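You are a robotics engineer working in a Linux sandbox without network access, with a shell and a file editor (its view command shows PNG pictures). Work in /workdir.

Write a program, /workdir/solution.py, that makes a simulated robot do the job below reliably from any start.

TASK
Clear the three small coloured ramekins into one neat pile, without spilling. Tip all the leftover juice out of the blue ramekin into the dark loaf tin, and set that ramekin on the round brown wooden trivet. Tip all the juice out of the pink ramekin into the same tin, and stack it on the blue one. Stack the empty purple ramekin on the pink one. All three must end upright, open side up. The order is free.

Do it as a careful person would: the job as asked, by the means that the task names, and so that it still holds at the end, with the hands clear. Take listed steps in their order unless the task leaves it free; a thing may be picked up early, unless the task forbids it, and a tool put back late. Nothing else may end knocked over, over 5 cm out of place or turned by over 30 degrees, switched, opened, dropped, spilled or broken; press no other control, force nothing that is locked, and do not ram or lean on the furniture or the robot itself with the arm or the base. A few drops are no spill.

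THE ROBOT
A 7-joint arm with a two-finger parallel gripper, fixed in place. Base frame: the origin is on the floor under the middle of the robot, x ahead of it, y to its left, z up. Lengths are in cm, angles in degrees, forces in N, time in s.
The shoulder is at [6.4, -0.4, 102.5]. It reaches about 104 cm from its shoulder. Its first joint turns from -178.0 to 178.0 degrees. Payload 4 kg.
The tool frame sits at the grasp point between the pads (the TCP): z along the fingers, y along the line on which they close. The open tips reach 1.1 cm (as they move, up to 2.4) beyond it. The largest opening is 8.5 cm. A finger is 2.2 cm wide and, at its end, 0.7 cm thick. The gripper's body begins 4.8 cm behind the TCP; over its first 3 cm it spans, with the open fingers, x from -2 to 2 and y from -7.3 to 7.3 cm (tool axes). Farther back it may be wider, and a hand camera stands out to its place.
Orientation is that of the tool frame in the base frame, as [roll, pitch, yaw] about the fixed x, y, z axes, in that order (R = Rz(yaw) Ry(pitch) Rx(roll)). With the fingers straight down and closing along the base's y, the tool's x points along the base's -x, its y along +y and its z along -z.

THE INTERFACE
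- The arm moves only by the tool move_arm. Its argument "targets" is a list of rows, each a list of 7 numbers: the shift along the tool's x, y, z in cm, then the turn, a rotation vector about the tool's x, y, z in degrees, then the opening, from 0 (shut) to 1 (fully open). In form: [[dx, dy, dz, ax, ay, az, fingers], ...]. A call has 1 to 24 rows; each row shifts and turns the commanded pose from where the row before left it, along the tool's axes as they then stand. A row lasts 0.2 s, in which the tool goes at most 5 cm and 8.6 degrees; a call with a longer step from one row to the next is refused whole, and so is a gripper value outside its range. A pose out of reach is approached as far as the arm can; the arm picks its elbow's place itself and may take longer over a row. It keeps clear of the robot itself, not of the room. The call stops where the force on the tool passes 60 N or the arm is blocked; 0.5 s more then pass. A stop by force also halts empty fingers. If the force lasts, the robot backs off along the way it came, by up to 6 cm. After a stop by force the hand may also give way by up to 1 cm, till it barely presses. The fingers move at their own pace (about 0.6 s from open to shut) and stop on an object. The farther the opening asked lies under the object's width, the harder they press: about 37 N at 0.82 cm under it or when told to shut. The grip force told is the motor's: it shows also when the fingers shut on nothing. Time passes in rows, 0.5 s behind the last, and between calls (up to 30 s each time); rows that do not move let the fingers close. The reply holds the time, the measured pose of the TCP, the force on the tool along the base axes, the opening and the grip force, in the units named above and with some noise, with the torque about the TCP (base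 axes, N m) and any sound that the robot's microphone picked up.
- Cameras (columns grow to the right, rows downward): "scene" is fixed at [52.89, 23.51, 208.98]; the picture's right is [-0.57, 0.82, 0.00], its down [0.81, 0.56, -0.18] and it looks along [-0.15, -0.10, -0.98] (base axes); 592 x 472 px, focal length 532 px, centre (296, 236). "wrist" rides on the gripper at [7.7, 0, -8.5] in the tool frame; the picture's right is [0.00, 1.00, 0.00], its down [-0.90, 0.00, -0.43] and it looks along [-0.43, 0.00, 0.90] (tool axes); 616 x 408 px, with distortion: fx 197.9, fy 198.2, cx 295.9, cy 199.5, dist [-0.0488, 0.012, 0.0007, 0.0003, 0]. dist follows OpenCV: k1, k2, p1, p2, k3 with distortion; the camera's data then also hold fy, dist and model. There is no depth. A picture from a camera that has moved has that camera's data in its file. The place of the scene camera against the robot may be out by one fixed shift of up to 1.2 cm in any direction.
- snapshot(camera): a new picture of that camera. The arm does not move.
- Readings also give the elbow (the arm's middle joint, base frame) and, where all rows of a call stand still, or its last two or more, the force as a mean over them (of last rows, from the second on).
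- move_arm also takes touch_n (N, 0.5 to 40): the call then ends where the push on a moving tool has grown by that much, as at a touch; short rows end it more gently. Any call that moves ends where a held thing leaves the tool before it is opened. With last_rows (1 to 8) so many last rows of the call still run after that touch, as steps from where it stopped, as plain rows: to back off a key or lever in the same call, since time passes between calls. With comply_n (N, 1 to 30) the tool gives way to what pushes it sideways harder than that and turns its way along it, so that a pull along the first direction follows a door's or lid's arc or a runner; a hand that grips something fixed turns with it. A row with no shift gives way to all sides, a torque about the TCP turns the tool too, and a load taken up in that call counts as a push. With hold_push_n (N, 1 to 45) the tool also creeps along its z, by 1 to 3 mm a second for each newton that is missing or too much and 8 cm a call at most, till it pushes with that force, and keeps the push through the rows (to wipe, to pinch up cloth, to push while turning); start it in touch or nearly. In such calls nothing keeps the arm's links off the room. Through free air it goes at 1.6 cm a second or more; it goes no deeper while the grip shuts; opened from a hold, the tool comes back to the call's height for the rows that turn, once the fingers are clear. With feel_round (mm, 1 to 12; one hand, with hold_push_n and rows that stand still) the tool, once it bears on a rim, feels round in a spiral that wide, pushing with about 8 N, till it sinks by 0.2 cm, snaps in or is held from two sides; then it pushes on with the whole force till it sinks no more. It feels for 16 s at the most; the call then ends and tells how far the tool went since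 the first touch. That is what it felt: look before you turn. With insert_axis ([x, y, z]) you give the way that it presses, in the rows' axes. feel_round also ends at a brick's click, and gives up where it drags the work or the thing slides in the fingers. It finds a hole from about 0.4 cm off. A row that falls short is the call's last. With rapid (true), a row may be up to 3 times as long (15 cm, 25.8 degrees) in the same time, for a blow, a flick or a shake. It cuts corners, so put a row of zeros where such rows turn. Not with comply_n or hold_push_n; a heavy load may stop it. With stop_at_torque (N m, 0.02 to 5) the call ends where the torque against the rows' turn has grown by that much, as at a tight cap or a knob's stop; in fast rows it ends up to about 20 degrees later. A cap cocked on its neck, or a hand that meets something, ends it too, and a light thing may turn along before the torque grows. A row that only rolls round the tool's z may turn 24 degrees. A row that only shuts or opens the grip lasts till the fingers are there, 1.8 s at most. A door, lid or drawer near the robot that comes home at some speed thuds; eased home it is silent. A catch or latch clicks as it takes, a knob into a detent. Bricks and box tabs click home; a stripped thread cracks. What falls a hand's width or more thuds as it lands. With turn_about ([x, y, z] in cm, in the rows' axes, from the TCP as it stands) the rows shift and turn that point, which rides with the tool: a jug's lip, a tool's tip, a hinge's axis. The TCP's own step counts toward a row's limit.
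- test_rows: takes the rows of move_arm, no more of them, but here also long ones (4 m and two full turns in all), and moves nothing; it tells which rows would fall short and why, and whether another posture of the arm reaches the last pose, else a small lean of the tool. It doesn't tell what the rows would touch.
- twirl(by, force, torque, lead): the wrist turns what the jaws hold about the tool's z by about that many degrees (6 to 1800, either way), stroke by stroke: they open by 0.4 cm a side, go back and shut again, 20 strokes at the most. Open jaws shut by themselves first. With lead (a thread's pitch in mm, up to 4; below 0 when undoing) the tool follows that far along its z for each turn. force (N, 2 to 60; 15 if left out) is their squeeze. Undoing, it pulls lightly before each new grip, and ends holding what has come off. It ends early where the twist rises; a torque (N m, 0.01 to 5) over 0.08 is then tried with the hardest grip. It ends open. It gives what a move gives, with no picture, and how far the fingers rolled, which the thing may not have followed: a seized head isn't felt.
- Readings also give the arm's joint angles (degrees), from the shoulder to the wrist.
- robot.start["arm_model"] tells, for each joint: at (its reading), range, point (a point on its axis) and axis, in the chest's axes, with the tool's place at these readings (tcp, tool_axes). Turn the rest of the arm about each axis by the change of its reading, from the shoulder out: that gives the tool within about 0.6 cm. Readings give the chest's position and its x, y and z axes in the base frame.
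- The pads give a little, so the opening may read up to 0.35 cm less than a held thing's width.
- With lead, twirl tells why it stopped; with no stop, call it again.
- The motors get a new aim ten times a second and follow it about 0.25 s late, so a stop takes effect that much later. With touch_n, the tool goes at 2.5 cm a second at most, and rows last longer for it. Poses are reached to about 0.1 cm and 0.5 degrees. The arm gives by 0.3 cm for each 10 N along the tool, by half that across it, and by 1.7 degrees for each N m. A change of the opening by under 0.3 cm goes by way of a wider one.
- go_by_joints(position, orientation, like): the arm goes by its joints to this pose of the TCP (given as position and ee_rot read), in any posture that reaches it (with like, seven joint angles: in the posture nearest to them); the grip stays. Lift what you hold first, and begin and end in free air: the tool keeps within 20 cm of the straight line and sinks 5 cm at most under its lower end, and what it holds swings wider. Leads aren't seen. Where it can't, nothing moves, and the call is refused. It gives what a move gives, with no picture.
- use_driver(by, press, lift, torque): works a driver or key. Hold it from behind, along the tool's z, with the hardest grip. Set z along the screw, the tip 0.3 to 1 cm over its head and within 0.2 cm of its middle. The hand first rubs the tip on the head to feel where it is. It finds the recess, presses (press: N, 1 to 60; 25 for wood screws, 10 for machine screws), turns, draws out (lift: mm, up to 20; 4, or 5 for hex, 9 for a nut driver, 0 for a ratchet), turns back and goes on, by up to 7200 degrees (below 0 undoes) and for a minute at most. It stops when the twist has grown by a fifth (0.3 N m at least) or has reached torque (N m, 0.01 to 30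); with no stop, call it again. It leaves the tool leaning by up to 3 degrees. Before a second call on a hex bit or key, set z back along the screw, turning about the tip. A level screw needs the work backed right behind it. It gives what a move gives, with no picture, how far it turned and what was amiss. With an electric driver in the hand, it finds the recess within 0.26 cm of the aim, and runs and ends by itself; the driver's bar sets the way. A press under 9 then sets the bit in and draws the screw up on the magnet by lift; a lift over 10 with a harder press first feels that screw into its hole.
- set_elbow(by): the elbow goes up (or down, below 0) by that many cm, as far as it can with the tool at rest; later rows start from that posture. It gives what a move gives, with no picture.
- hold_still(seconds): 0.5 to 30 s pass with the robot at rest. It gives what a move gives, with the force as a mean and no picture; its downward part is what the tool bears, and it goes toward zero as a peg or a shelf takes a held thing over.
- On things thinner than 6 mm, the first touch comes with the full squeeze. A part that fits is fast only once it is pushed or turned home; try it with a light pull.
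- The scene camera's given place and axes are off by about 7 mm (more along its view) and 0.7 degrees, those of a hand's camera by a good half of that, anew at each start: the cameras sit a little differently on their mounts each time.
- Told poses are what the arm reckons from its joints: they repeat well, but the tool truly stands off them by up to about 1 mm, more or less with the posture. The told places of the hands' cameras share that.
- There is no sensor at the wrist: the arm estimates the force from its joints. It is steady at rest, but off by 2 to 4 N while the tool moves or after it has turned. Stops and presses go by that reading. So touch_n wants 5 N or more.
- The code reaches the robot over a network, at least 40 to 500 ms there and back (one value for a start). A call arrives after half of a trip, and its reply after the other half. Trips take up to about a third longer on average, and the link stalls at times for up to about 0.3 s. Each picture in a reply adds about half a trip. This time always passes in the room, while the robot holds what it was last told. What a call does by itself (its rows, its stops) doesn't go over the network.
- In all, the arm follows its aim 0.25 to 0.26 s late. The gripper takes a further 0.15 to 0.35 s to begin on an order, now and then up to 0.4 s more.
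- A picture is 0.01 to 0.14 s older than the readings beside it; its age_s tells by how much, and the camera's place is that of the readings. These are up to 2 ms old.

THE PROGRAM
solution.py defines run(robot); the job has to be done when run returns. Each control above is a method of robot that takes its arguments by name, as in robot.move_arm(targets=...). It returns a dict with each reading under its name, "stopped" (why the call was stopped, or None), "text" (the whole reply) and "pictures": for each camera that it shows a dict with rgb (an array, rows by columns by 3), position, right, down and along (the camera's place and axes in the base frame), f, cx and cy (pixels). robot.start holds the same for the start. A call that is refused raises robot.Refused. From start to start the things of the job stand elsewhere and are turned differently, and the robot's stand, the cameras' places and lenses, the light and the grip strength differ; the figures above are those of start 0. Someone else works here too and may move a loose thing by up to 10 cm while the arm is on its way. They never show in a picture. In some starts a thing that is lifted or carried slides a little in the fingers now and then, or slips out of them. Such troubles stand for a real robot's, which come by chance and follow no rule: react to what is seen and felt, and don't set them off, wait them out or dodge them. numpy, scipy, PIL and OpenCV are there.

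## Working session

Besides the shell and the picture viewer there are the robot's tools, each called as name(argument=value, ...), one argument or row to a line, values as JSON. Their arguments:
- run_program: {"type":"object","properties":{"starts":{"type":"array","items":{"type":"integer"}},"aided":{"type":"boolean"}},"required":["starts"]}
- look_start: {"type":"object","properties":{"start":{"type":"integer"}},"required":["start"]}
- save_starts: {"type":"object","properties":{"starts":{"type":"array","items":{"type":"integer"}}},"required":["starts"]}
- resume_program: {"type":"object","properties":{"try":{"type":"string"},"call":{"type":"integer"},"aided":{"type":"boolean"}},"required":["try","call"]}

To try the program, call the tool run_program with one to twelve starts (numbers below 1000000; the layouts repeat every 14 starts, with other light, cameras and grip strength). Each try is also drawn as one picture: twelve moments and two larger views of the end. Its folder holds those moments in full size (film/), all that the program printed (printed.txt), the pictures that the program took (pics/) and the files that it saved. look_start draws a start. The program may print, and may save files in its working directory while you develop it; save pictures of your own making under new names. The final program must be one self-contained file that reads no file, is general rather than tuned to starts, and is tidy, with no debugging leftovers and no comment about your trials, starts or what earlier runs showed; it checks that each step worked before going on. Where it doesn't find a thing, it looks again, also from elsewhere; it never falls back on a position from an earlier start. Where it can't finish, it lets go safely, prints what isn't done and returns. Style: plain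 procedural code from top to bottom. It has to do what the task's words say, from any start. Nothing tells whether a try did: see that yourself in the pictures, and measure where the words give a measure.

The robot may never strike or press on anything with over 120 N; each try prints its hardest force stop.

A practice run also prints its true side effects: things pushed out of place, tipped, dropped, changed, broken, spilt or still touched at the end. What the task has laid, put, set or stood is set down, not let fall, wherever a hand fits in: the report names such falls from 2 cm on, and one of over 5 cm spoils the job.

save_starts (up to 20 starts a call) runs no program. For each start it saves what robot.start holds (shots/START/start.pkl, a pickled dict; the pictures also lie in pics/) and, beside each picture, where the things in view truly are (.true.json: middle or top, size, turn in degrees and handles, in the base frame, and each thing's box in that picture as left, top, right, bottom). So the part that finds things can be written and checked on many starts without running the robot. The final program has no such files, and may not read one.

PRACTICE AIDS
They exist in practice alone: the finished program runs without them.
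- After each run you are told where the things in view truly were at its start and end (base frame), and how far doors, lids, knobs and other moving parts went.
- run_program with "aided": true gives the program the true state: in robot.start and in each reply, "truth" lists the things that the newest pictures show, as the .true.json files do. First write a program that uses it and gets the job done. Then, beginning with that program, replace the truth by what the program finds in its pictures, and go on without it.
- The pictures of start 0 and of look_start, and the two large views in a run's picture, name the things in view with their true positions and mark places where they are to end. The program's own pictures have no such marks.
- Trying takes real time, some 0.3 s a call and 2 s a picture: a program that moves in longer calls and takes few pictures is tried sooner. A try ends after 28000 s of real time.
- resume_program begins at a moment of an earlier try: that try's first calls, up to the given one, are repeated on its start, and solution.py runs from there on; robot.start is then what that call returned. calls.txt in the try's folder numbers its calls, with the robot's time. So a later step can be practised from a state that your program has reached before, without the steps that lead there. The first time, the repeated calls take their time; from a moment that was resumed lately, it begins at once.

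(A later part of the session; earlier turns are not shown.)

```bash
cd /workdir; ls; ls dev; cat dev/build.py; cat dev/p1_head.py; cat dev/p3_move.py
```

```text
dev
pics
runs
shots
solution.py
start0
ba.pkl
ba.py
base.py
build.py
dbg.py
e1.py
e2.py
e3.py
fake1.py
fake2.py
fake3.py
fc.py
kin.py
lg.py
maps.py
mont.py
p1_head.py
p2_see.py
p3_move.py
p4_job.py
per0.py
rp.py
st.py
t1.py
t10.py
t11.py
t12.py
t13.py
t14.py
t15.py
t2.py
t3.py
t4.py
t5.py
t6.py
t7.py
t8.py
t9.py
tp.py
v1
import sys,re
parts=[open(f'/workdir/dev/{p}').read() for p in ('p1_head.py','p2_see.py','p3_move.py','p4_job.py')]
src=''.join(parts)
if len(sys.argv)>1 and sys.argv[1]=='final':
    src=''.join(l for l in src.splitlines(True) if not l.lstrip().startswith('DBG('))
else:
    src+=open('/workdir/dev/dbg.py').read()
if len(sys.argv)>1 and sys.argv[1].startswith('fake'):
    src+=open(f'/workdir/dev/{sys.argv[1]}.py').read()
compile(src,'solution.py','exec')
open('/workdir/solution.py','w').write(src)
print(len(src.splitlines()),'lines')
"""Empty the blue and the pink ramekin into the loaf tin and pile all three on the trivet.

A ramekin is wider than the gripper, so it is pinched by its rim, with the hand leaning back.
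Lengths are in cm and angles in degrees. A pose is a pair (position, rotation matrix).
A ramekin's own frame sits in the middle of its rim, with z out of the opening.
"""
from types import SimpleNamespace

import cv2
import numpy as np
from scipy import ndimage
from scipy.optimize import least_squares
from scipy.spatial.transform import Rotation

UP = np.array([0.0, 0.0, 1.0])
ORDER = ("blue", "pink", "purple")                  # the pile, from the bottom up
HUES = {"blue": (78, 165), "pink": (-15, 31), "purple": (31, 78)}

COUNTER = 91.0
WORK_AREA = ((26, 90), (-58, 58))
CUP_HEIGHT, CUP_RADIUS, CUP_FOOT = 4.6, 4.5, 4.1
GLAZE_RADIUS = 4.28                                 # where the colour meets the white inside
WALL_RADIUS, WALL_FLARE = 4.15, 4.0                 # the wall where it is pinched
TIN_HALF, TIN_FOOT_HALF, TIN_HEIGHT = (12.4, 6.4), (11.9, 6.1), 7.0
TRIVET_RADIUS, TRIVET_HEIGHT = 7.8, 1.8

# How far a ramekin's x, y, z, its tilts about x and y, and the blur of its rim (pixels) may differ from a guess.
STANDING, LOOSE = (2, 2, 0.05, 0.2, 0.2, 0.3), (2, 2, 2, 15, 15, 0.3)

SHOULDER = np.array([6.0, 0.0, 102.5])
UPPER_ARM, FOREARM, WRIST_TO_TCP = 42.0, 31.4, 31.0
LEAN = 25.0                                         # the hand camera then looks straight down
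AJAR = 0.3                                          # the opening that fits over a ramekin's wall
CARRY_HEIGHT = COUNTER + TIN_HEIGHT + CUP_HEIGHT + 2.4   # of the rim
POUR_ANGLE = 110.0
ROOM_CORNER, ROOM_SIZE = np.array([0.0, -80.0, COUNTER]), (115, 161, 70)

# Balls (x, y, z, radius) in the tool frame that cover the hand, its wrist and its camera.
HAND = np.array([(x, side * y, z, radius) for side in (-1, 1) for x, y, z, radius in (
    (0, 1.6, 1.4, 1.2), (0, 1.7, -1, 1.4), (0, 3, -3.5, 1.9), (0, 4.6, -6, 1.9), (0, 5.2, -8, 1.9),
    (-4.4, 1, -11.3, 2.4), (5.5, 3.2, -16.7, 2.2))] + [
    (0, 0, -7.5, 3.4), (0, 0, -11, 4.2), (0, 0, -15, 4.5), (0, 0, -20, 4.5), (0, 0, -25, 4.8), (0, 0, -31, 5.5),
    (8.2, 0, -11.3, 2.3), (5, 0, -12.5, 1.5), (5.5, 0, -16.7, 2.2)])


class Setback(Exception):
    """A step did not work; the text says how."""


# ---------------------------------------------------------------- geometry

def turn(axis, angle):
    return Rotation.from_rotvec(np.radians(angle) * np.asarray(axis, float)).as_matrix()


def angle_between(rot_a, rot_b):
    return np.degrees(Rotation.from_matrix(rot_a.T @ rot_b).magnitude())


def compose(outer, inner):
    return outer[0] + outer[1] @ inner[0], outer[1] @ inner[1]


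def inverse(pose):
    return -pose[1].T @ pose[0], pose[1].T


def shifted(pose, by):
    return pose[0] + by, pose[1]


def upright(rim, yaw=0.0):
    return np.array(rim, float), turn(UP, yaw)


def line(start, end, shares):
    """The poses at these shares of the way from one pose to another."""
    whole = Rotation.from_matrix(start[1].T @ end[1]).as_rotvec()
    rots = start[1] @ Rotation.from_rotvec(np.outer(shares, whole)).as_matrix()
    return list(zip(start[0] + np.outer(shares, end[0] - start[0]), rots))


def apart(a, b):
    """The distance between two points as seen from above."""
    return np.hypot(a[0] - b[0], a[1] - b[1])


def tilt(cup):
    return np.degrees(np.arccos(min(cup[1][2, 2], 1)))


def foot(cup):
    return cup[0] - CUP_HEIGHT * cup[1][:, 2]


def azimuth(point):
    return np.degrees(np.arctan2(point[1] - SHOULDER[1], point[0] - SHOULDER[0]))


def circle(radius, z=0.0, count=32):
    a = np.linspace(0, 2 * np.pi, count, endpoint=False)
    return np.c_[radius * np.cos(a), radius * np.sin(a), np.full(count, z)]


def rectangle(half, grow, z):
    """Points along the straight sides of a rectangle whose sides are moved out by grow."""
    long = [(x, s * (half[1] + grow), z) for s in (-1, 1) for x in np.linspace(-0.85, 0.85, 12) * half[0]]
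    short = [(s * (half[0] + grow), y, z) for s in (-1, 1) for y in np.linspace(-0.7, 0.7, 7) * half[1]]
    return np.array(long + short)


def cup_outline(cup):
    return cup[0] + np.r_[circle(CUP_RADIUS, 0, 16), circle(CUP_FOOT, -CUP_HEIGHT, 16)] @ cup[1].T


def grid(*axes):
    return np.stack(np.meshgrid(*axes, indexing="ij"), -1).reshape(-1, len(axes))


def placed(points, spots):
    """The points of a thing, for each of its spots (x, y, yaw)."""
    spots = np.asarray(spots, np.float32).reshape(-1, 1, 3)
    cos, sin = np.cos(np.radians(spots[..., 2])), np.sin(np.radians(spots[..., 2]))
    x, y, z = np.asarray(points, np.float32).T
    return np.stack([spots[..., 0] + cos * x - sin * y, spots[..., 1] + sin * x + cos * y, 0 * cos + z], -1)




# ---------------------------------------------------------------- planning

def leaning(lean, roll=0.0):
    """The tool's rotation with the camera ahead and the wrist leaning back."""
    return turn((1, 0, 0), -roll) @ turn((0, 1, 0), -lean) @ np.diag([1.0, -1.0, -1.0])


def pinch(side):
    """The tool's pose in a ramekin's frame when it pinches the left (1) or the right (-1) wall."""
    return np.array([-0.45, side * WALL_RADIUS, -0.6]), leaning(LEAN, side * WALL_FLARE)


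def holding(job, cup):
    """The tool's pose that gives the held ramekin this pose."""
    return compose(cup, inverse(job.hold))


def known_things(job):
    """Points along the top edges of the ramekins, the trivet and the tin."""
    parts = [np.zeros((0, 3))] + [rim + circle(CUP_RADIUS - 0.3) @ rot.T for rim, rot in job.cups.values()]
    if job.trivet is not None:
        parts.append(job.trivet + circle(TRIVET_RADIUS, count=48))
    if job.tin is not None:
        corners = grid([-1, 1], [-1, 1], [1]) * (*TIN_HALF, COUNTER + TIN_HEIGHT)
        parts.append(placed(np.r_[rectangle(TIN_HALF, 0, COUNTER + TIN_HEIGHT), corners], job.tin)[0])
    return np.vstack(parts)


def map_room(job):
    """Work out how far each place above the counter is from the nearest thing."""
    cells = np.round(np.r_[job.clutter, known_things(job)] - ROOM_CORNER).astype(int)
    cells = cells[((cells[:, :2] >= 0) & (cells[:, :2] < ROOM_SIZE[:2])).all(1)]
    tops = np.zeros(ROOM_SIZE[:2])
    np.maximum.at(tops, (cells[:, 0], cells[:, 1]), cells[:, 2])
    job.room = ndimage.distance_transform_edt(np.arange(ROOM_SIZE[2]) > tops[..., None])


def clearance(job, points):
    return ndimage.map_coordinates(job.room, (points - ROOM_CORNER).T, order=1, mode="nearest").T


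def awkwardness(job, poses):
    """For each pose of the tool, a cost for coming near to things or to the limits of the arm."""
    places, rots = (np.array(part) for part in zip(*poses))
    balls = HAND if job.hold is None else np.r_[HAND, np.c_[cup_outline(job.hold), np.full(32, -1.0)]]
    gap = (clearance(job, places[:, None] + balls[:, :3] @ rots.transpose(0, 2, 1)) - balls[:, 3]).min(1)
    wrist = places - WRIST_TO_TCP * rots[:, :, 2] - SHOULDER
    span = np.linalg.norm(wrist, axis=1)
    out = wrist / span[:, None]
    across = (UP - out * out[:, 2:]) / np.sqrt(1 - out[:, 2:] ** 2)
    cos = np.clip((FOREARM ** 2 + span ** 2 - UPPER_ARM ** 2) / (2 * FOREARM * span), -1, 1)[:, None]
    bend = np.degrees(np.arccos(((cos * out - np.sqrt(1 - cos ** 2) * across) * rots[:, :, 2]).sum(1)))
    excess = [3.5 - gap, 3 * (1.5 - gap), span - 68, 3 * (span - 71), 32 - span, (bend - 103) / 3, (20 - bend) / 3]
    return (np.maximum(excess, 0) ** 2).sum(0)


def ranked_yaws(job, point, widest, poses_at):
    """The yaws round the direction of a point as (cost, yaw), the one with the easiest poses first."""
    ahead = azimuth(point)
    return sorted((awkwardness(job, poses_at(ahead + swing)).mean() + (swing / 50) ** 2, ahead + swing)
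                  for swing in range(-widest, widest + 1, 10))


def route_cost(job, route):
    cost = 0
    for start, end in zip(route, route[1:]):
        length = np.linalg.norm(end[0] - start[0]) + angle_between(start[1], end[1]) / 10
        cost += 1 + length * (0.5 + awkwardness(job, line(start, end, np.linspace(0, 1, int(length / 2) + 2))).mean())
    return cost


def plan_route(job, start, goal):
    """The easiest way between two poses: straight, or by drawing back and rising at either end."""
    routes = [[start, goal]]
    for rise, first, last in grid([0, 5, 11, 18], [0, 8, 16, 24], [0, 8, 16, 24]):
        height = max(min(start[0][2], goal[0][2]) + rise, CARRY_HEIGHT)
        bends = [shifted(end, (-back, 0, max(height - end[0][2], 0))) for end, back in ((start, first), (goal, last))]
        routes += [[start, *bends, goal], [start, bends[0], goal], [start, bends[1], goal]]
    return min(routes, key=lambda route: route_cost(job, route))


# ---------------------------------------------------------------- moving and looking

def tool_pose(job):
    return np.array(job.reply["position"]), Rotation.from_euler("xyz", job.reply["ee_rot"], degrees=True).as_matrix()


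def rows_to(job, poses):
    """The rows of move_arm that lead through these poses."""
    steps = [compose(inverse(a), b) for a, b in zip([tool_pose(job)] + poses, poses)]
    return [[*shift.tolist(), *Rotation.from_matrix(rot).as_rotvec(degrees=True).tolist(), job.fingers]
            for shift, rot in steps]


def send(job, rows, **options):
    job.reply = job.robot.move_arm(targets=rows, **options)
    DBG('sent', len(rows), options, REPLY(job))
    if job.hold is not None and job.reply["opening"] < 0.25:
        job.hold = None
        raise Setback(f"the {job.colour} ramekin slipped out of the fingers")


def follow(job, poses, **options):
    """Go through the poses, one a row, and make sure of arriving."""
    for first in range(0, len(poses), 24):
        part = poses[first:first + 24]
        DBG('gap', GAP(job, part))
        send(job, rows_to(job, part), **options)
        place, rot = tool_pose(job)
        if np.linalg.norm(place - part[-1][0]) > 0.8 or angle_between(rot, part[-1][1]) > 3:
            raise Setback(f"the hand did not get where it was sent ({job.reply['stopped'] or 'out of reach'})")


def move(job, goal, step=3.0, **options):
    """Go straight to a pose, easing in and out, at about step cm a row."""
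    start = tool_pose(job)
    count = int(max(np.linalg.norm(goal[0] - start[0]) / step, angle_between(start[1], goal[1]) / 5.5)) + 2
    shares = np.arange(1, count + 1) / count
    follow(job, line(start, goal, 0.3 * shares + 0.7 * shares ** 2 * (3 - 2 * shares)), **options)


def travel(job, goal):
    route = plan_route(job, tool_pose(job), goal)
    DBG('route', route_cost(job, route[::len(route) - 1]), route_cost(job, route), np.array([p[0] for p in route]).ravel())
    for pose in route[1:]:
        move(job, pose)


def lower_to_touch(job, depth):
    """Go down by at most depth; tell whether something was touched."""
    start = tool_pose(job)
    count = min(int(depth / 0.25) + 1, 24)
    send(job, rows_to(job, line(start, shifted(start, -depth * UP), np.arange(1, count + 1) / count)), touch_n=6)
    return job.reply["stopped"] is not None


def set_fingers(job, fingers):
    job.fingers = fingers
    send(job, [[0, 0, 0, 0, 0, 0, fingers]] * 2)


def snapshot(job):
    view = make_view(job.robot.snapshot(camera="wrist")["pictures"]["wrist"])
    view.tool, view.opening = tool_pose(job), job.reply["opening"]
    return view


def calibrated(job, view):
    view.place = view.place + job.camera_shift @ view.axes
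    hide_hand(view, view.tool, view.opening)
    return view


def look(job):
    """A view from the hand. A held ramekin is measured anew, since it may have slid, and then masked."""
    view = calibrated(job, snapshot(job))
    if job.hold is not None:
        cup = find_held_cup(view, job.colour, compose(view.tool, job.hold))
        if cup is None:
            raise Setback(f"the {job.colour} ramekin is not where it was in the fingers")
        job.hold = compose(inverse(view.tool), cup)
        job.juice = juice_share(view, cup)
        DBG('held', cup[0] - 2.3 * cup[1][:, 2], compose(pinch(job.side), job.hold)[0], Rotation.from_matrix(compose(pinch(job.side), job.hold)[1]).as_rotvec(degrees=True), 'juice', job.juice)
        hide(view, cup_outline(cup))
    return view
```

```bash
cd /workdir; cat dev/p4_job.py
```

```text
# ---------------------------------------------------------------- the steps of the job

def take_working_posture(job):
    """Bring the arm into a posture with the elbow up and every joint far from its limits."""
    start = tool_pose(job)
    if start[0][2] < COUNTER + 29:
        move(job, shifted(start, (COUNTER + 30 - start[0][2]) * UP))
    job.postured = True
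    job.reply = job.robot.go_by_joints(
        position=[35, 3, COUNTER + 34], like=[5, -20, 0, 85, 0, 90, 0],
        orientation=Rotation.from_matrix(leaning(LEAN)).as_euler("xyz", degrees=True).tolist())
    if job.reply["stopped"]:
        raise Setback(f"the arm did not get into its working posture ({job.reply['stopped']})")


def survey_views(job):
    """Three views each from above the near and the far part of the counter, swung aside after a miss."""
    swing = upright((0, 0, 0), (0, -22, 22, -10, 10)[job.misses % 5])
    job.misses += 1
    groups = []
    for x, lean in ((35, LEAN), (62, LEAN + 10)):
        poses = [compose(swing, (np.array([x + dx, dy, COUNTER + 35]), leaning(lean)))
                 for dx, dy in ((0, 3), (-5, 3), (0, -3))]
        if not groups and job.room is not None:
            travel(job, poses[0])
        job.fingers = 1.0
        groups.append([])
        for pose in poses:
            move(job, pose)
            groups[-1].append(snapshot(job))
    if job.camera_shift is None:
        job.camera_shift = camera_shift(groups[0] + groups[1], tool_pose(job), job.reply["opening"])
        DBG('shift', job.camera_shift)
    job.fingers = AJAR
    if job.camera_shift is None:
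        raise Setback("the fingertips do not show against the counter")
    return [[calibrated(job, view) for view in group] for group in groups]


def pile_height(count):
    return COUNTER + TRIVET_HEIGHT + count * CUP_HEIGHT


def find_cups(job, views):
    """Find the ramekin on top of the pile and those that are not on it; return the one to handle next, if any."""
    piled = 0
    for count in (3, 2, 1):
        top = find_cup(views, ORDER[count - 1], pile_height(count), around(job.trivet, 7))
        if top is not None:
            job.cups[ORDER[count - 1]], piled = top, count
            break
    for colour in ORDER[piled:]:
        cup = find_cup(views, colour, COUNTER + CUP_HEIGHT)
        if cup is not None:
            job.cups[colour] = cup
    if piled > job.piled or (piled and apart(top[0], job.trivet) > 3):   # it fell there, or was pushed aside
        return ORDER[piled - 1]
    if piled == len(ORDER):
        return None
    colour = ORDER[piled]
    for height in np.arange(COUNTER + CUP_HEIGHT + 1, pile_height(3) + 1, 1.5):   # it may rest on another thing
        if colour not in job.cups and (cup := find_cup(views, colour, height, slack=LOOSE)) is not None:
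            job.cups[colour] = cup
    return colour


def find_clutter(job, groups):
    """Points on whatever else stands on the counter."""
    points = without_specks(np.vstack([raised_points(group) for group in groups]))
    points = points[points[:, 0] > WORK_AREA[0][0]]
    for known in known_things(job):
        points = points[(apart(points.T, known) > 2.2) | (points[:, 2] > known[2] + 2.5)]
    for rim, _ in job.cups.values():
        points = points[(apart(points.T, rim) > CUP_RADIUS) | (points[:, 2] > rim[2] + 2.5)]
    return points


def survey(job):
    """Look everything over with an empty hand; return the ramekin to handle next, or None when all are piled."""
    groups = survey_views(job)
    views = groups[0] + groups[1]
    job.tin, job.trivet, job.cups = find_tin(views), find_trivet(views), {}
    colour = find_cups(job, views) if job.trivet is not None else None
    job.free_spots += [foot(cup) for cup in job.cups.values() if foot(cup)[2] < COUNTER + 0.9]
    job.clutter = find_clutter(job, groups)
    map_room(job)
    DBG('survey', colour, job.tin, job.trivet, {k: (v[0], tilt(v)) for k, v in job.cups.items()}, MAP(job))
    if job.trivet is None:
        raise Setback("the trivet is not to be seen")
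    if colour is not None and colour not in job.cups:
        raise Setback(f"the {colour} ramekin is not to be seen with its open side up")
    if colour in job.full and job.tin is None:
        raise Setback("the tin is not to be seen")
    job.misses = 0
    return colour


def check_hold(job):
    """A ramekin that has slid far in the fingers must be put down and gripped anew."""
    place, rot = inverse(job.hold)
    meant_place, meant_rot = pinch(job.side)
    if place[2] > meant_place[2] + 1.2 or angle_between(rot, meant_rot) > 20:
        raise Setback(f"the {job.colour} ramekin has slid in the fingers")


def pick_up(job, colour):
    """Pinch a ramekin's wall on the side that leaves the hand most room, and lift it."""
    cup = job.cups.pop(colour)
    job.piled = min(job.piled, ORDER.index(colour))
    map_room(job)

    def grip(side, yaw, gap=0.0):
        return compose(compose(cup, upright(gap * UP, yaw)), pinch(side))

    choices = {side: ranked_yaws(job, cup[0], 80, lambda yaw: [grip(side, yaw, gap) for gap in (0, 3, 6, 10)])[0]
               for side in (1, -1)}
    side = 1 if choices[1][0] < choices[-1][0] + 2 else -1
    yaw = choices[side][1]
    DBG('grip', colour, side, choices)
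    travel(job, grip(side, yaw, 6))
    seen = refind_cup(look(job), colour, cup)
    if seen is None or apart(seen[0], cup[0]) > 1.5:
        raise Setback(f"the {colour} ramekin is no longer where it was")
    cup = seen
    move(job, grip(side, yaw, 4.4))
    move(job, grip(side, yaw), step=0.5, touch_n=10)
    seen = refind_cup(look(job), colour, cup)
    if seen is None or apart(seen[0], cup[0]) > 0.6:
        raise Setback(f"the wall of the {colour} ramekin is not between the fingers")
    set_fingers(job, 0.0)
    if not 0.35 < job.reply["opening"] < 1.3:
        raise Setback(f"the fingers did not close on the wall of the {colour} ramekin")
    job.colour, job.side = colour, side
    job.hold = compose(inverse(tool_pose(job)), compose(cup, upright((0, 0, 0), yaw)))
    move(job, shifted(tool_pose(job), max(CARRY_HEIGHT - cup[0][2], 3) * UP), step=1.5)
    look(job)
    check_hold(job)


def pouring_pose(job, yaw, angle):
    """The tool's pose with the ramekin tipped away from the fingers, its lip over the middle of the tin."""
    rot = turn(UP, yaw) @ turn((job.side, 0, 0), angle)
    height = COUNTER + TIN_HEIGHT + 1.8 + max(CUP_HEIGHT * np.cos(np.radians(angle)), 0.35 * (angle - 97), 0)
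    return holding(job, (np.array([job.tin[0], job.tin[1], height]) + job.side * CUP_RADIUS * rot[:, 1], rot))


def go_over_tin(job):
    """Bring the held ramekin over the tin as it stands now; return the yaw to pour with."""
    for _ in range(4):
        back = turn(UP, azimuth(job.tin)) @ (-9, -7 * job.side, 0)
        travel(job, holding(job, upright(back + (job.tin[0], job.tin[1], CARRY_HEIGHT + 5), azimuth(job.tin))))
        tin = find_tin([look(job)], around(job.tin, 13))
        check_hold(job)
        if tin is None:
            raise Setback("the tin is no longer to be seen")
        job.tin = tin
        map_room(job)

        def sweep(yaw):
            return [pouring_pose(job, yaw, angle) for angle in np.linspace(0, POUR_ANGLE, 9)]

        DBG('pouryaw', np.array(ranked_yaws(job, tin, 50, sweep)).ravel())
        yaw = next((yaw for _, yaw in ranked_yaws(job, tin, 50, sweep)
                    if "every row" in job.robot.test_rows(targets=rows_to(job, sweep(yaw)))["text"]), None)
        if yaw is None:
            raise Setback("the arm cannot tip a ramekin over the tin")
        travel(job, pouring_pose(job, yaw, 0))
        again = find_tin([look(job)], around(tin, 13))
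        check_hold(job)
        if again is not None and apart(again, tin) < 2:
            return yaw
    raise Setback("the tin does not show under the ramekin")


def pour(job):
    """Tip the held ramekin slowly over the tin, pausing half way, and let it drain until its floor is bare."""
    angles = np.r_[np.arange(0, 30, 5), np.linspace(30, POUR_ANGLE, 30)]
    for _ in range(3):
        yaw = go_over_tin(job)
        follow(job, [pouring_pose(job, yaw, angle) for angle in angles[:18]])
        follow(job, [pouring_pose(job, yaw, angle) for angle in angles[18:]])
        send(job, [[0, 0, 0, 0, 0, 0, job.fingers]] * 12)
        follow(job, [pouring_pose(job, yaw, angle) for angle in np.linspace(POUR_ANGLE, 0, 20)[1:]])
        look(job)
        if job.juice < 0.06:
            job.full.discard(job.colour)
            check_hold(job)
            return
    raise Setback(f"juice stays in the {job.colour} ramekin")


def over(job, support, yaw, gap=0.0, aside=(0, 0, 0)):
    """The tool's pose with the held ramekin upright and its foot gap above the point support."""
    return holding(job, upright(support + (CUP_HEIGHT + gap) * UP + turn(UP, yaw) @ aside, yaw))


def set_down(job, support, yaw):
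    """Lower the held ramekin until it bears on the point support, let go and rise."""
    for _ in range(4):
        move(job, over(job, support, yaw, 1.2), step=1.5)
        touched = lower_to_touch(job, 2.4)
        look(job)
        cup = compose(tool_pose(job), job.hold)
        DBG('foot', touched, foot(cup) - support, tilt(cup))
        if touched and abs(foot(cup)[2] - support[2]) < 0.6 and apart(foot(cup), support) < 0.4 and tilt(cup) < 7:
            job.hold = None
            set_fingers(job, AJAR - 0.04)
            move(job, shifted(tool_pose(job), 6.5 * UP), step=1.0)
            job.cups[job.colour] = cup
            map_room(job)
            return
        move(job, shifted(tool_pose(job), 1.5 * UP), step=1.0)
    raise Setback(f"the {job.colour} ramekin did not come to bear where it should")


def go_over_pile(job):
    """Bring the held ramekin over the pile as it stands now; return the top of the pile and the yaw."""
    level = ORDER.index(job.colour)
    support = job.trivet + level * CUP_HEIGHT * UP
    lookout = (-8.5, -5 * job.side, max(CARRY_HEIGHT - CUP_HEIGHT - support[2], 3))
    for _ in range(5):
        yaw = ranked_yaws(job, support, 50, lambda yaw: [over(job, support, yaw, 2.5), over(job, support, yaw, 6),
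                                                         over(job, support, yaw, 0, lookout)])[0][1]
        travel(job, over(job, support, yaw, 0, lookout))
        view = look(job)
        top = trivet = find_trivet([view], around(support, 13))
        if trivet is None:
            raise Setback("the trivet is no longer to be seen")
        if level:
            below = refind_cup(view, ORDER[level - 1], upright(trivet + level * CUP_HEIGHT * UP))
            if below is None or apart(below[0], trivet) > 2:
                job.piled = level - 1
                raise Setback(f"the {ORDER[level - 1]} ramekin is no longer in the middle of the trivet")
            top = below[0]
        moved = apart(top, support) > 2
        job.trivet, support = trivet, np.array([top[0], top[1], support[2]])
        if level:
            job.cups[ORDER[level - 1]] = upright(support)
        map_room(job)
        if moved:
            continue
        move(job, over(job, support, yaw, 3), step=2.0)
        again = find_trivet([look(job)], around(trivet, 13))
        if again is not None and apart(again, trivet) < 1.5:
            return support, yaw
    raise Setback("the pile does not show under the ramekin")


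def stack(job):
    """Set the held ramekin on the trivet or on the one before it, and see that it sits squarely."""
    support, yaw = go_over_pile(job)
    set_down(job, support, yaw)
    cup = refind_cup(look(job), job.colour, upright(support + CUP_HEIGHT * UP))
    DBG('stacked', cup[0] - support if cup is not None else None)
    if cup is None or apart(cup[0], support) > 0.6:
        raise Setback(f"the {job.colour} ramekin does not sit squarely on the pile")
    job.piled = ORDER.index(job.colour) + 1


def put_aside(job):
    """Lower the held ramekin onto the nearest clear place where a ramekin has stood."""
    rim, rot = compose(tool_pose(job), job.hold)
    rim[2] = max(rim[2] + 2, CARRY_HEIGHT)
    move(job, holding(job, upright(rim, np.degrees(np.arctan2(rot[1, 0], rot[0, 0])))), step=1.5)
    clear = [spot for spot in job.free_spots if clearance(job, spot + circle(CUP_RADIUS, 4)).min() > 2]
    spot = min(clear or job.free_spots, key=lambda spot: apart(spot, rim))
    job.free_spots = [other for other in job.free_spots if apart(other, spot) > 3] or job.free_spots
    yaw = ranked_yaws(job, spot, 80, lambda yaw: [over(job, spot, yaw, gap) for gap in (2, 5, 9)])[0][1]
    DBG('aside', spot, yaw)
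    travel(job, over(job, spot, yaw, CARRY_HEIGHT - CUP_HEIGHT - COUNTER))
    move(job, over(job, spot, yaw, 3), step=0.5, touch_n=10)
    lower_to_touch(job, 5)
    job.hold = None


def clear_hand(job):
    """Let go of a ramekin that is still held, and take the hand up."""
    if job.hold is not None:
        put_aside(job)
    if job.fingers == 0:
        set_fingers(job, AJAR)
    if tool_pose(job)[0][2] < CARRY_HEIGHT + 6:
        move(job, shifted(tool_pose(job), 6.5 * UP), step=1.0)


def run(robot):
    """Look, deal with the next ramekin, and look again; after a setback, go on from what is then seen."""
    job = SimpleNamespace(
        robot=robot, reply=robot.start, fingers=1.0, postured=False, camera_shift=None, misses=0,
        tin=None, trivet=None, cups={}, free_spots=[], clutter=None, room=None,     # what stands where
        colour=None, side=1, hold=None, juice=0.0,      # the held ramekin; hold is its pose in the tool frame
        full={"blue", "pink"}, piled=0)                 # how far the job has come
    DBG(BEGIN(job))
    for _ in range(20):
        try:
            clear_hand(job)
            if not job.postured:
                take_working_posture(job)
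            colour = survey(job)
            if colour is None:
                print("Done: the juice is in the tin and the three ramekins are piled on the trivet.")
                return
            pick_up(job, colour)
            if colour in job.full:
                pour(job)
            stack(job)
        except (Setback, robot.Refused) as setback:
            print(f"Setback: {setback}.")
            DBG('SETBACK', str(setback))
    try:
        clear_hand(job)
    except (Setback, robot.Refused) as setback:
        print(f"Setback: {setback}.")
    print(f"Not done. Still to empty: {', '.join(sorted(job.full)) or 'none'}; "
          f"still to pile: {', '.join(ORDER[job.piled:]) or 'none'}.")
```

```bash
cd /workdir; cat dev/p2_see.py
```

```text
# ---------------------------------------------------------------- pictures

def make_view(picture):
    """A picture without distortion, scaled so that the counter is white, with its camera."""
    lens = np.array([[picture["f"], 0, picture["cx"]], [0, picture.get("fy", picture["f"]), picture["cy"]], [0, 0, 1]])
    rgb = cv2.undistort(picture["rgb"], lens, np.array(picture.get("dist", np.zeros(5)))).astype(np.float32)
    pixels = rgb[::4, ::4].reshape(-1, 3)
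    pale = pixels[(pixels.min(1) > 0.55 * pixels.max(1)) & (pixels.max(1) < 250)]
    rgb /= np.median(pale[pale[:, 1] >= np.median(pale[:, 1])], 0)
    logs = np.log(cv2.GaussianBlur(rgb, (0, 0), 0.6) + 0.2)
    axes = Rotation.from_matrix([picture["right"], picture["down"], picture["along"]]).as_matrix()
    return SimpleNamespace(rgb=rgb, redness=logs[..., 0] - logs[..., 1], blueness=logs[..., 2] - logs[..., 1],
                           free=np.ones(rgb.shape[:2], np.float32), lens=lens, axes=axes,
                           place=np.array(picture["position"], float))


def project(view, points):
    q = (points - view.place.astype(points.dtype)) @ (view.lens @ view.axes).T.astype(points.dtype)
    return q[..., :2] / np.maximum(q[..., 2:], 0.5)


def unproject(view, pixels, point, normal):
    """Where the rays of the pixels meet a plane."""
    rays = np.c_[pixels, np.ones(len(pixels))] @ np.linalg.inv(view.lens).T @ view.axes
    return view.place + rays * (((point - view.place) @ normal) / (rays @ normal))[:, None]


def sample(image, pixels):
    """The image at these pixels, 0 outside."""
    flat = pixels.reshape(-1, 2).astype(np.float32)
    rows = np.resize(flat, (len(flat) // 1024 + 1, 1024, 2))
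    return cv2.remap(image, rows, None, cv2.INTER_LINEAR).ravel()[:len(flat)].reshape(pixels.shape[:-1])


def hide(view, points):
    """Mark what lies behind the hull of these points as not seen."""
    cv2.fillConvexPoly(view.free, cv2.convexHull(np.round(project(view, points)).astype(np.int32)), 0)


def hide_hand(view, tool, opening):
    half, tip = opening / 2, 2.6 - 1.3 * (opening / 8.5) ** 2
    for side in (-1, 1):
        pad = grid([-1.3, 1.3], [half - 0.2, half + 1.0], [tip, tip - 3.9])
        links = np.r_[grid([-1.9, 1.9], [half - 0.3, half + 2.1], [tip - 4.4]),
                      grid([-2, 2], [0, 0.2 * half + 6.2], [-6.4, -7.5])]
        for part in (pad, links):
            hide(view, tool[0] + part * (1, side, 1) @ tool[1].T)


def camera_shift(views, tool, opening):
    """How far the hand camera sits off its told place, in its own axes, from the open fingertips."""
    backlit = np.clip(np.max([view.rgb.mean(2) for view in views], 0), 0.4, 0.75)

    def tips(gap):
        ends = [(0.89 + gap, s * (opening / 2 + y), 1.1) for s in (-1, 1) for y in np.linspace(0.15, 0.55, 5)]
        pads = [(x, s * (opening / 2 - gap), 1.1) for s in (-1, 1) for x in np.linspace(-0.9, 0.7, 5)]
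        return tool[0] + np.array(ends + pads) @ tool[1].T

    best = np.zeros(3)
    for span, count in ((1.4, 36), (0.12, 13)):
        shifts = best + grid(*[np.linspace(-span, span, count)] * 3)
        outside, inside = (sample(backlit, project(views[-1], tips(gap) - shifts[:, None])) for gap in (0.06, -0.06))
        scores = (outside - inside).mean(1)
        best = shifts[scores.argmax()]
    return views[-1].axes @ best if scores.max() > 0.12 else None


def tint(view, colour):
    return np.maximum(view.blueness + (-view.redness if colour == "blue" else view.redness), 0)


# ---------------------------------------------------------------- finding things

def outline_scores(views, images, spots, high, low, full):
    """For each spot, the share of a thing's outline that shows.

    high and low are lists of point sets, on the brighter and on the darker side of the outline.
    A difference of full between the two sides counts as a whole match.
    """
    matched, seen = np.zeros(len(spots)), np.zeros(len(spots))
    points = [placed(each, spots) for each in high + low]
    for view, image in zip(views, images):
        pixels = [project(view, each) for each in points]
        values = [sample(image, each) for each in pixels]
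        free = np.min([sample(view.free, each) for each in pixels], 0)
        step = np.max(values[:len(high)], 0) - np.max(values[len(high):], 0)
        matched += (np.clip(step / full, -0.3, 1) * free).mean(1)
        seen += free.mean(1)
    return matched / np.maximum(seen, 0.35 * len(views) ** 0.65)


def best_spots(score, area, step, yaws=(0,), count=1):
    """The best few spots (x, y, yaw) that lie apart, each with its score."""
    spots = grid(np.arange(*area[0], step), np.arange(*area[1], step), yaws)
    scores = np.concatenate([score(part) for part in np.array_split(spots, len(spots) // 10000 + 1)])
    fine = np.linspace(-step, step, 9)
    nudges = grid(fine, fine, np.arange(-7, 8) if len(yaws) > 1 else [0])
    found = []
    for _ in range(count):
        near = spots[scores.argmax()] + nudges
        near_scores = score(near)
        found.append((near[near_scores.argmax()], near_scores.max()))
        scores[np.linalg.norm(spots[:, :2] - found[-1][0][:2], axis=1) < 3] = -1
    return sorted(found, key=lambda item: -item[1])


def around(spot, reach):
    return (spot[0] - reach, spot[0] + reach), (spot[1] - reach, spot[1] + reach)


def find_tin(views, area=WORK_AREA):
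    """The tin's (x, y, yaw), or None."""
    images = [np.minimum(view.rgb[..., 0], 3 * view.rgb[..., 2]) for view in views]   # juice counts as dark

    def scorer(gap):
        outside, inside = ([rectangle(TIN_HALF, grow, COUNTER + TIN_HEIGHT), rectangle(TIN_FOOT_HALF, grow, COUNTER)]
                           for grow in (gap, -gap))
        return lambda spots: outline_scores(views, images, spots, outside, inside, 0.22 + 0.12 * gap)

    rough = best_spots(scorer(2.0), area, 2.0, np.arange(0, 180, 10), 4)
    spot, score = max((best_spots(scorer(0.5), around(spot, 2), 0.5, spot[2] + np.arange(-9, 10, 3))[0]
                       for spot, _ in rough), key=lambda item: item[1])
    DBG('tin', spot, score, np.array([r[1] for r in rough]))
    return spot if score > 0.52 else None


def find_trivet(views, area=WORK_AREA):
    """The middle of the trivet's top, or None."""
    images = [view.rgb[..., 2].copy() for view in views]
    top = COUNTER + TRIVET_HEIGHT
    outside = [circle(TRIVET_RADIUS + 0.7, top), circle(TRIVET_RADIUS + 0.7, COUNTER)]
    inside = [circle(TRIVET_RADIUS - 0.7, top)]
    for spot, score in best_spots(lambda spots: outline_scores(views, images, spots, outside, inside, 0.5),
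                                  area, 0.8, count=3):
        face = placed(circle(TRIVET_RADIUS - 1.2, top), spot)[0]
        wood = [value for view in views for value in
                sample(view.redness - view.blueness, project(view, face))[sample(view.free, project(view, face)) > 0.9]]
        DBG('trivet', spot[:2], score, np.percentile(wood, 70) if wood else 0)
        if score > 0.55 and wood and np.percentile(wood, 70) > 0.35:
            return np.array([spot[0], spot[1], top])
    return None


def rim_pixels(view, image, cup, search):
    """Where the colour begins along a ramekin's rim, looked for within search pixels of the pose cup."""
    def ring(radius, z):
        return project(view, cup[0] + circle(radius, z, 90) @ cup[1].T)

    pixels = ring(GLAZE_RADIUS, 0)
    along = np.roll(pixels, -1, 0) - np.roll(pixels, 1, 0)
    along /= np.linalg.norm(along, axis=1, keepdims=True)
    out = along[:, ::-1] * (-1, 1)
    # The lens blurs a narrow band of colour, which makes it seem to begin early.
    band = np.max([((ring(radius, z) - pixels) * out).sum(1) for radius, z in
                   ((GLAZE_RADIUS + 0.05, 0), (CUP_RADIUS, -0.2), (CUP_FOOT, -CUP_HEIGHT))], 0)
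    early = 1.6 * np.exp(-band / 2.6)
    steps = np.arange(-search - 1, search + 1.01, 0.25)
    lines = pixels[:, None] + out[:, None] * (steps - early[:, None])[..., None]
    profiles = np.mean([sample(image, lines + k * along[:, None]) for k in (-1, 0, 1)], 0)
    rises, steps = profiles[:, 8:] - profiles[:, :-8], steps[4:-4]
    peaks, strengths = steps[rises.argmax(1)], rises.max(1)
    weights = np.maximum(rises - 0.7 * strengths[:, None], 0) * (np.abs(steps - peaks[:, None]) < 1.6) + 1e-9
    edges = pixels + out * ((weights * steps).sum(1) / weights.sum(1))[:, None]
    free = sample(view.free, pixels) > 0.9
    clear = free & (strengths > max(0.015, 0.2 * np.median(strengths))) & (np.abs(peaks) < search)
    plain = np.clip((band - 1) / 2, 0.1, 1)
    return SimpleNamespace(pixels=edges[clear], weights=plain[clear], expected=plain[free].sum())


def rim_misfit(view, pixels, cup):
    """How many pixels each edge point lies off the rim of a ramekin in that pose."""
    spokes = unproject(view, pixels, cup[0], cup[1][:, 2]) - cup[0]
    lengths = np.linalg.norm(spokes, axis=1)
    on_rim = project(view, cup[0] + spokes * (GLAZE_RADIUS / lengths)[:, None])
    return np.sign(lengths - GLAZE_RADIUS) * np.linalg.norm(on_rim - pixels, axis=1)


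def fit_cup(views, colour, guess, slack):
    """The pose of a ramekin near the pose guess, and the share of its rim that bears it out."""
    def pose(change):
        return guess[0] + change[:3], turn(np.r_[change[3:5], 0], 1) @ guess[1]

    def misfit(change):
        cup, blur = pose(change), change[5]
        return np.concatenate([rim_misfit(view, rim.pixels, cup) for view, rim in zip(views, rims)]) - blur

    images = [tint(view, colour) for view in views]
    change = np.zeros(6)
    for search in (4, 2.5, 2) if slack == STANDING else (12, 7, 4, 3, 2):
        rims = [rim_pixels(view, image, pose(change), search) for view, image in zip(views, images)]
        if sum(len(rim.pixels) for rim in rims) < 25:
            return guess, 0.0
        change = least_squares(lambda c: np.r_[0.3 * np.arcsinh(misfit(c) / 0.3), c / slack], change, x_scale=slack).x
    matched = np.concatenate([rim.weights for rim in rims]) @ (np.abs(misfit(change)) < 1.2)
    DBG('fit', colour, pose(change)[0], change, matched / sum(rim.expected for rim in rims), np.median(np.abs(misfit(change))))
    return pose(change), matched / sum(rim.expected for rim in rims)


def glaze_hue(views, cup):
    """The hue of a ramekin's outside, as an angle from red towards blue."""
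    glaze = cup[0] + circle(GLAZE_RADIUS + 0.15, -0.15, 60) @ cup[1].T
    red, blue = np.hstack([[sample(image * view.free, project(view, glaze)) for image in (view.redness, view.blueness)]
                           for view in views])
    weights = np.maximum(blue + 0.4 * red, 0)
    return np.degrees(np.arctan2(weights @ blue, weights @ red))


def find_cup(views, colour, height, area=WORK_AREA, slack=STANDING):
    """The pose of the ramekin of that colour whose rim is at about that height, or None."""
    images = [tint(view, colour) for view in views]
    band, inside = [circle(GLAZE_RADIUS + 0.1, height)], [circle(GLAZE_RADIUS - 0.9, height)]
    spots = best_spots(lambda spots: outline_scores(views, images, spots, band, inside, 0.06), area, 0.5, count=4)
    fits = [fit_cup(views, colour, upright((x, y, height)), slack) for (x, y, _), score in spots if score > 0.22]
    DBG('cands', colour, height, np.array([score for _, score in spots]), np.array([(share, glaze_hue(views, cup)) for cup, share in fits]).ravel())
    for cup, share in sorted(fits, key=lambda fit: -fit[1]):
        if share > (0.45 if slack == STANDING else 0.6) and HUES[colour][0] < glaze_hue(views, cup) < HUES[colour][1]:
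            return cup
    return None


def refind_cup(view, colour, cup):
    """The pose of a ramekin that should be within a few cm of the pose cup, from one close view, or None."""
    images = [tint(view, colour)]
    band, inside = ([circle(GLAZE_RADIUS + grow) @ cup[1].T + cup[0][2] * UP] for grow in (0.1, -0.5))
    (x, y, _), _ = best_spots(lambda spots: outline_scores([view], images, spots, band, inside, 0.1),
                              around(cup[0], 3), 0.2)[0]
    cup, share = fit_cup([view], colour, (np.array([x, y, cup[0][2]]), cup[1]), STANDING if tilt(cup) < 1 else LOOSE)
    return cup if share > 0.6 else None


def find_held_cup(view, colour, cup):
    """The pose of the ramekin in the fingers, which may have sunk or swung since it had the pose cup, or None."""
    fits = [fit_cup([view], colour, compose(cup, (-sunk * UP, turn((0, 1, 0), swung))), LOOSE)
            for sunk, swung in grid([0, 0.8, 1.6], [0, 16, -16])]
    # A ring seen from one place has a mirror pose; only the true one has its wall flat between the pads.
    cup, share = max(fits, key=lambda fit: fit[1] - (abs(fit[0][1][:, 2] @ view.tool[1][:, 1]) > 0.35))
    return cup if share > 0.6 else None


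def juice_share(view, cup):
    """The share of a ramekin's floor that is covered with juice."""
    floor = np.vstack([circle(radius, 0.7 - CUP_HEIGHT, int(20 * radius)) for radius in np.arange(0.3, 3.7, 0.3)])
    pixels = project(view, cup[0] + floor @ cup[1].T)
    return np.mean(sample(view.redness - view.blueness, pixels)[sample(view.free, pixels) > 0.9] > 0.7)


def raised_points(views):
    """Points that stand above the counter, by stereo between the first view and the others."""
    first = views[0]
    size = first.free.shape[::-1]
    details = [view.rgb - cv2.GaussianBlur(view.rgb, (0, 0), 4) for view in views]
    details = [np.dstack([cv2.GaussianBlur(detail, (0, 0), 0.8), view.free]) for detail, view in zip(details, views)]
    heights = first.place[2] - 1 / np.linspace(1 / 145, 1 / 14, 90)
    corners = grid([100.0, 500.0], [100.0, 300.0])
    costs = np.empty((len(heights), *first.free.shape), np.float16)
    for k, height in enumerate(heights):
        plane = unproject(first, corners, height * UP, UP)
        total, count = 0, 0
        for view, detail in zip(views[1:], details[1:]):
            warp = cv2.getPerspectiveTransform(project(view, plane).astype(np.float32), corners.astype(np.float32))
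            other = cv2.warpPerspective(detail, warp, size)
            total += other[..., 3] * cv2.transform(cv2.absdiff(other, details[0]), np.array([[1, 1, 1, 0]]))
            count += other[..., 3]
        costs[k] = cv2.blur(np.where(count > 0.9, total / np.maximum(count, 0.9), 0.2), (7, 7))
    best, least = costs.argmin(0), costs.min(0).astype(np.float32)
    for k in range(len(heights)):
        costs[k][np.abs(best - k) < 4] = 9
    sure = (costs.min(0) > 1.6 * least + 0.01) & (cv2.erode(first.free, np.ones((9, 9))) > 0)
    rows, columns = np.nonzero(sure & (heights[best] > COUNTER + 3))
    level = unproject(first, np.c_[columns, rows], (first.place[2] - 1) * UP, UP) - first.place
    return first.place + level * (first.place[2] - heights[best[rows, columns]])[:, None]


def without_specks(points):
    """Those of the points that form lumps of some size."""
    points = points[((points > ROOM_CORNER) & (points < ROOM_CORNER + ROOM_SIZE)).all(1)]
    cells = tuple(((points - ROOM_CORNER) / 1.5).astype(int).T)
    counts = np.zeros(ROOM_SIZE, int)
    np.add.at(counts, cells, 1)
    lumps = ndimage.label(counts >= 10, np.ones((3, 3, 3)))[0]
    return points[(lumps[cells] > 0) & (np.bincount(lumps.ravel())[lumps[cells]] >= 6)]
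```

```bash
cd /workdir; python3 dev/build.py final; cat dev/fake3.py; cat dev/dbg.py; ls shots | head -50; python3 - <<'E'
import json,glob
f=sorted(glob.glob('/workdir/shots/0/pics/*true.json'));print(f)
print(open(f[0]).read()[:1500])
E
```

```text
875 lines

VARIANTS = [(-0.9, 25, -0.45), (-1.1, 0, 0.0)]
def run(robot):
    job = SimpleNamespace(robot=robot, reply=robot.start, fingers=AJAR, postured=False, camera_shift=None, misses=0,
        tin=None, trivet=None, cups={}, free_spots=[], clutter=None, room=None, colour="pink", side=1, hold=None, juice=0.0, piled=0)
    take_working_posture(job)
    def truth(near):
        T = [t for t in robot.snapshot(camera="wrist")["truth"] if t["name"] == "ramekin"]
        t = min(T, key=lambda t: apart(t["centre"], near))
        return np.array(t["centre"]) + 2.3 * UP, t.get("tilt", 0)
    move(job, (np.array([46.0, 0, 122]), leaning(LEAN)))
    home, _ = truth((43, -2))
    at, fresh = home, True
    for n in range(100):
        k = (n // 5) % 2
        z, lean, x = VARIANTS[k]
        def grip(rim, gap=0.0):
            return compose(upright(rim + gap * UP, azimuth(home)), (np.array([x, WALL_RADIUS, z]), leaning(lean, WALL_FLARE)))
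        try:
            job.hold = None; stage = "reach"
            if fresh or n % 5 == 0:
                move(job, shifted(tool_pose(job), 5 * UP)); move(job, grip(at, 6))
                at, t = truth(at)
                if t > 20 or at[2] > 96.5: DBG("EXP end", at, t); return
                move(job, grip(at, 5.0)); move(job, grip(at), step=0.8); fresh = False
            else:
                move(job, grip(at))
            set_fingers(job, 0.0); op = job.reply["opening"]
            job.hold = inverse(grip(np.zeros(3))); stage = "lift"
            move(job, grip(at, 9.4), step=1.5); op2 = job.reply["opening"]; stage = "down"
            if apart(at, home) > 1: move(job, grip(home, 9.4)); at = home
            move(job, grip(at, 2.0), step=2.0); lower_to_touch(job, 2.6)
            sunk = tool_pose(job)[0][2] - grip(at)[0][2]
            DBG("EXP", n, k, "held", op, op2, job.reply["opening"], sunk)
            job.hold = None; set_fingers(job, AJAR); fresh = sunk > 0.4 or op - op2 > 0.05
        except Setback as e:
            job.hold = None
            zz = tool_pose(job)[0][2] - z - 95.6
            try:
                set_fingers(job, AJAR); move(job, shifted(tool_pose(job), 6.5 * UP), step=1.5)
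            except Setback: return
            new, t = truth(at)
            DBG("EXP", n, k, "OUT", stage, zz, new - at, t, str(e)[-20:])
            at, fresh = new, True


import pickle, time
np.set_printoptions(precision=2, suppress=True, linewidth=220)
_LOG = []
def _fmt(x):
    if isinstance(x, (float, np.floating)): return f"{x:.2f}"
    if isinstance(x, dict): return "{" + ", ".join(f"{k}: {_fmt(v)}" for k, v in x.items()) + "}"
    if isinstance(x, tuple): return "(" + " ".join(_fmt(v) for v in x) + ")"
    return str(x)
def DBG(*a):
    with open("log.txt", "a") as f: f.write(" ".join(_fmt(x) for x in a) + "\n")
def REPLY(job):
    r = job.reply
    return f"t={r['time']} p={r['position']} op={r['opening']} F={r['wrist_force']} q={[round(q) for q in r['joint angles']]} el={round(r['elbow'][2])} {r.get('sound') or ''} {('STOP ' + r['stopped'][:110]) if r['stopped'] else ''}"
def MAP(job):
    _LOG.append(dict(map=job.clutter.astype(np.float16), known=known_things(job)))
    pickle.dump(_LOG, open("log.pkl", "wb"))
    return ""
class _Robot:
    def __init__(s, job): s.job, s.r, s.n = job, job.robot, 0
    def __getattr__(s, k): return getattr(s.r, k)
    def snapshot(s, **k):
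        r = s.r.snapshot(**k)
        pic = dict(r["pictures"][k["camera"]]); pic["rgb"] = cv2.imencode(".png", pic["rgb"])[1]
        with open("pics.pkl", "ab") as f:
            pickle.dump(dict(pic=pic, truth=r.get("truth"), tool=tool_pose(s.job), opening=s.job.reply["opening"], hold=s.job.hold, colour=s.job.colour, shift=s.job.camera_shift), f)
        DBG(f"PIC {s.n}", "" if not r.get("truth") else " ".join(f"{t['name'][:3]}{t.get('centre', t.get('top'))}{t.get('tilt', '')}" for t in r["truth"] if t["name"] in ("ramekin", "loaf tin") or "top" in t and t["top"][2] < 94))
        s.n += 1
        return r
def BEGIN(job):
    job.robot = _Robot(job)
    return "begin"
def GAP(job, poses):
    if job.room is None: return 9.0
    places, rots = (np.array(part) for part in zip(*poses))
    g = clearance(job, places[:, None] + HAND[:, :3] @ rots.transpose(0, 2, 1)) - HAND[:, 3]
    return float(g.min()), int(g.min(0).argmin())
0
1
10
11
12
13
2
3
4
5
6
7
8
9
['/workdir/shots/0/pics/000_scene.true.json', '/workdir/shots/0/pics/000_wrist.true.json']
{"time_s": 0.0, "things": [{"name": "ramekin", "centre": [71.0, -2.7, 93.3], "size": [9.0, 8.8, 4.6], "yaw": 6.0, "tilt": 0, "foot_top_z": [91.0, 95.6], "box": [119, 312, 166, 356]}, {"name": "loaf tin", "centre": [43.0, 41.7, 94.5], "size": [25.0, 13.0, 7.0], "yaw": 29.0, "tilt": 0, "foot_top_z": [91.0, 98.0], "box": [358, 284, 428, 413]}, {"name": "wood slice trivet", "top": [53.0, -32.0, 92.8], "size": [12.0, 12.0], "yaw": -90.0}, {"name": "ramekin", "centre": [39.6, 4.7, 93.3], "size": [9.0, 8.8, 4.6], "yaw": 154.0, "tilt": 0, "foot_top_z": [91.0, 95.6], "box": [236, 213, 278, 255]}, {"name": "ramekin", "centre": [51.4, -11.2, 93.3], "size": [9.0, 8.8, 4.6], "yaw": -146.0, "tilt": 0, "foot_top_z": [91.0, 95.6], "box": [144,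 215, 189, 257]}]}
```

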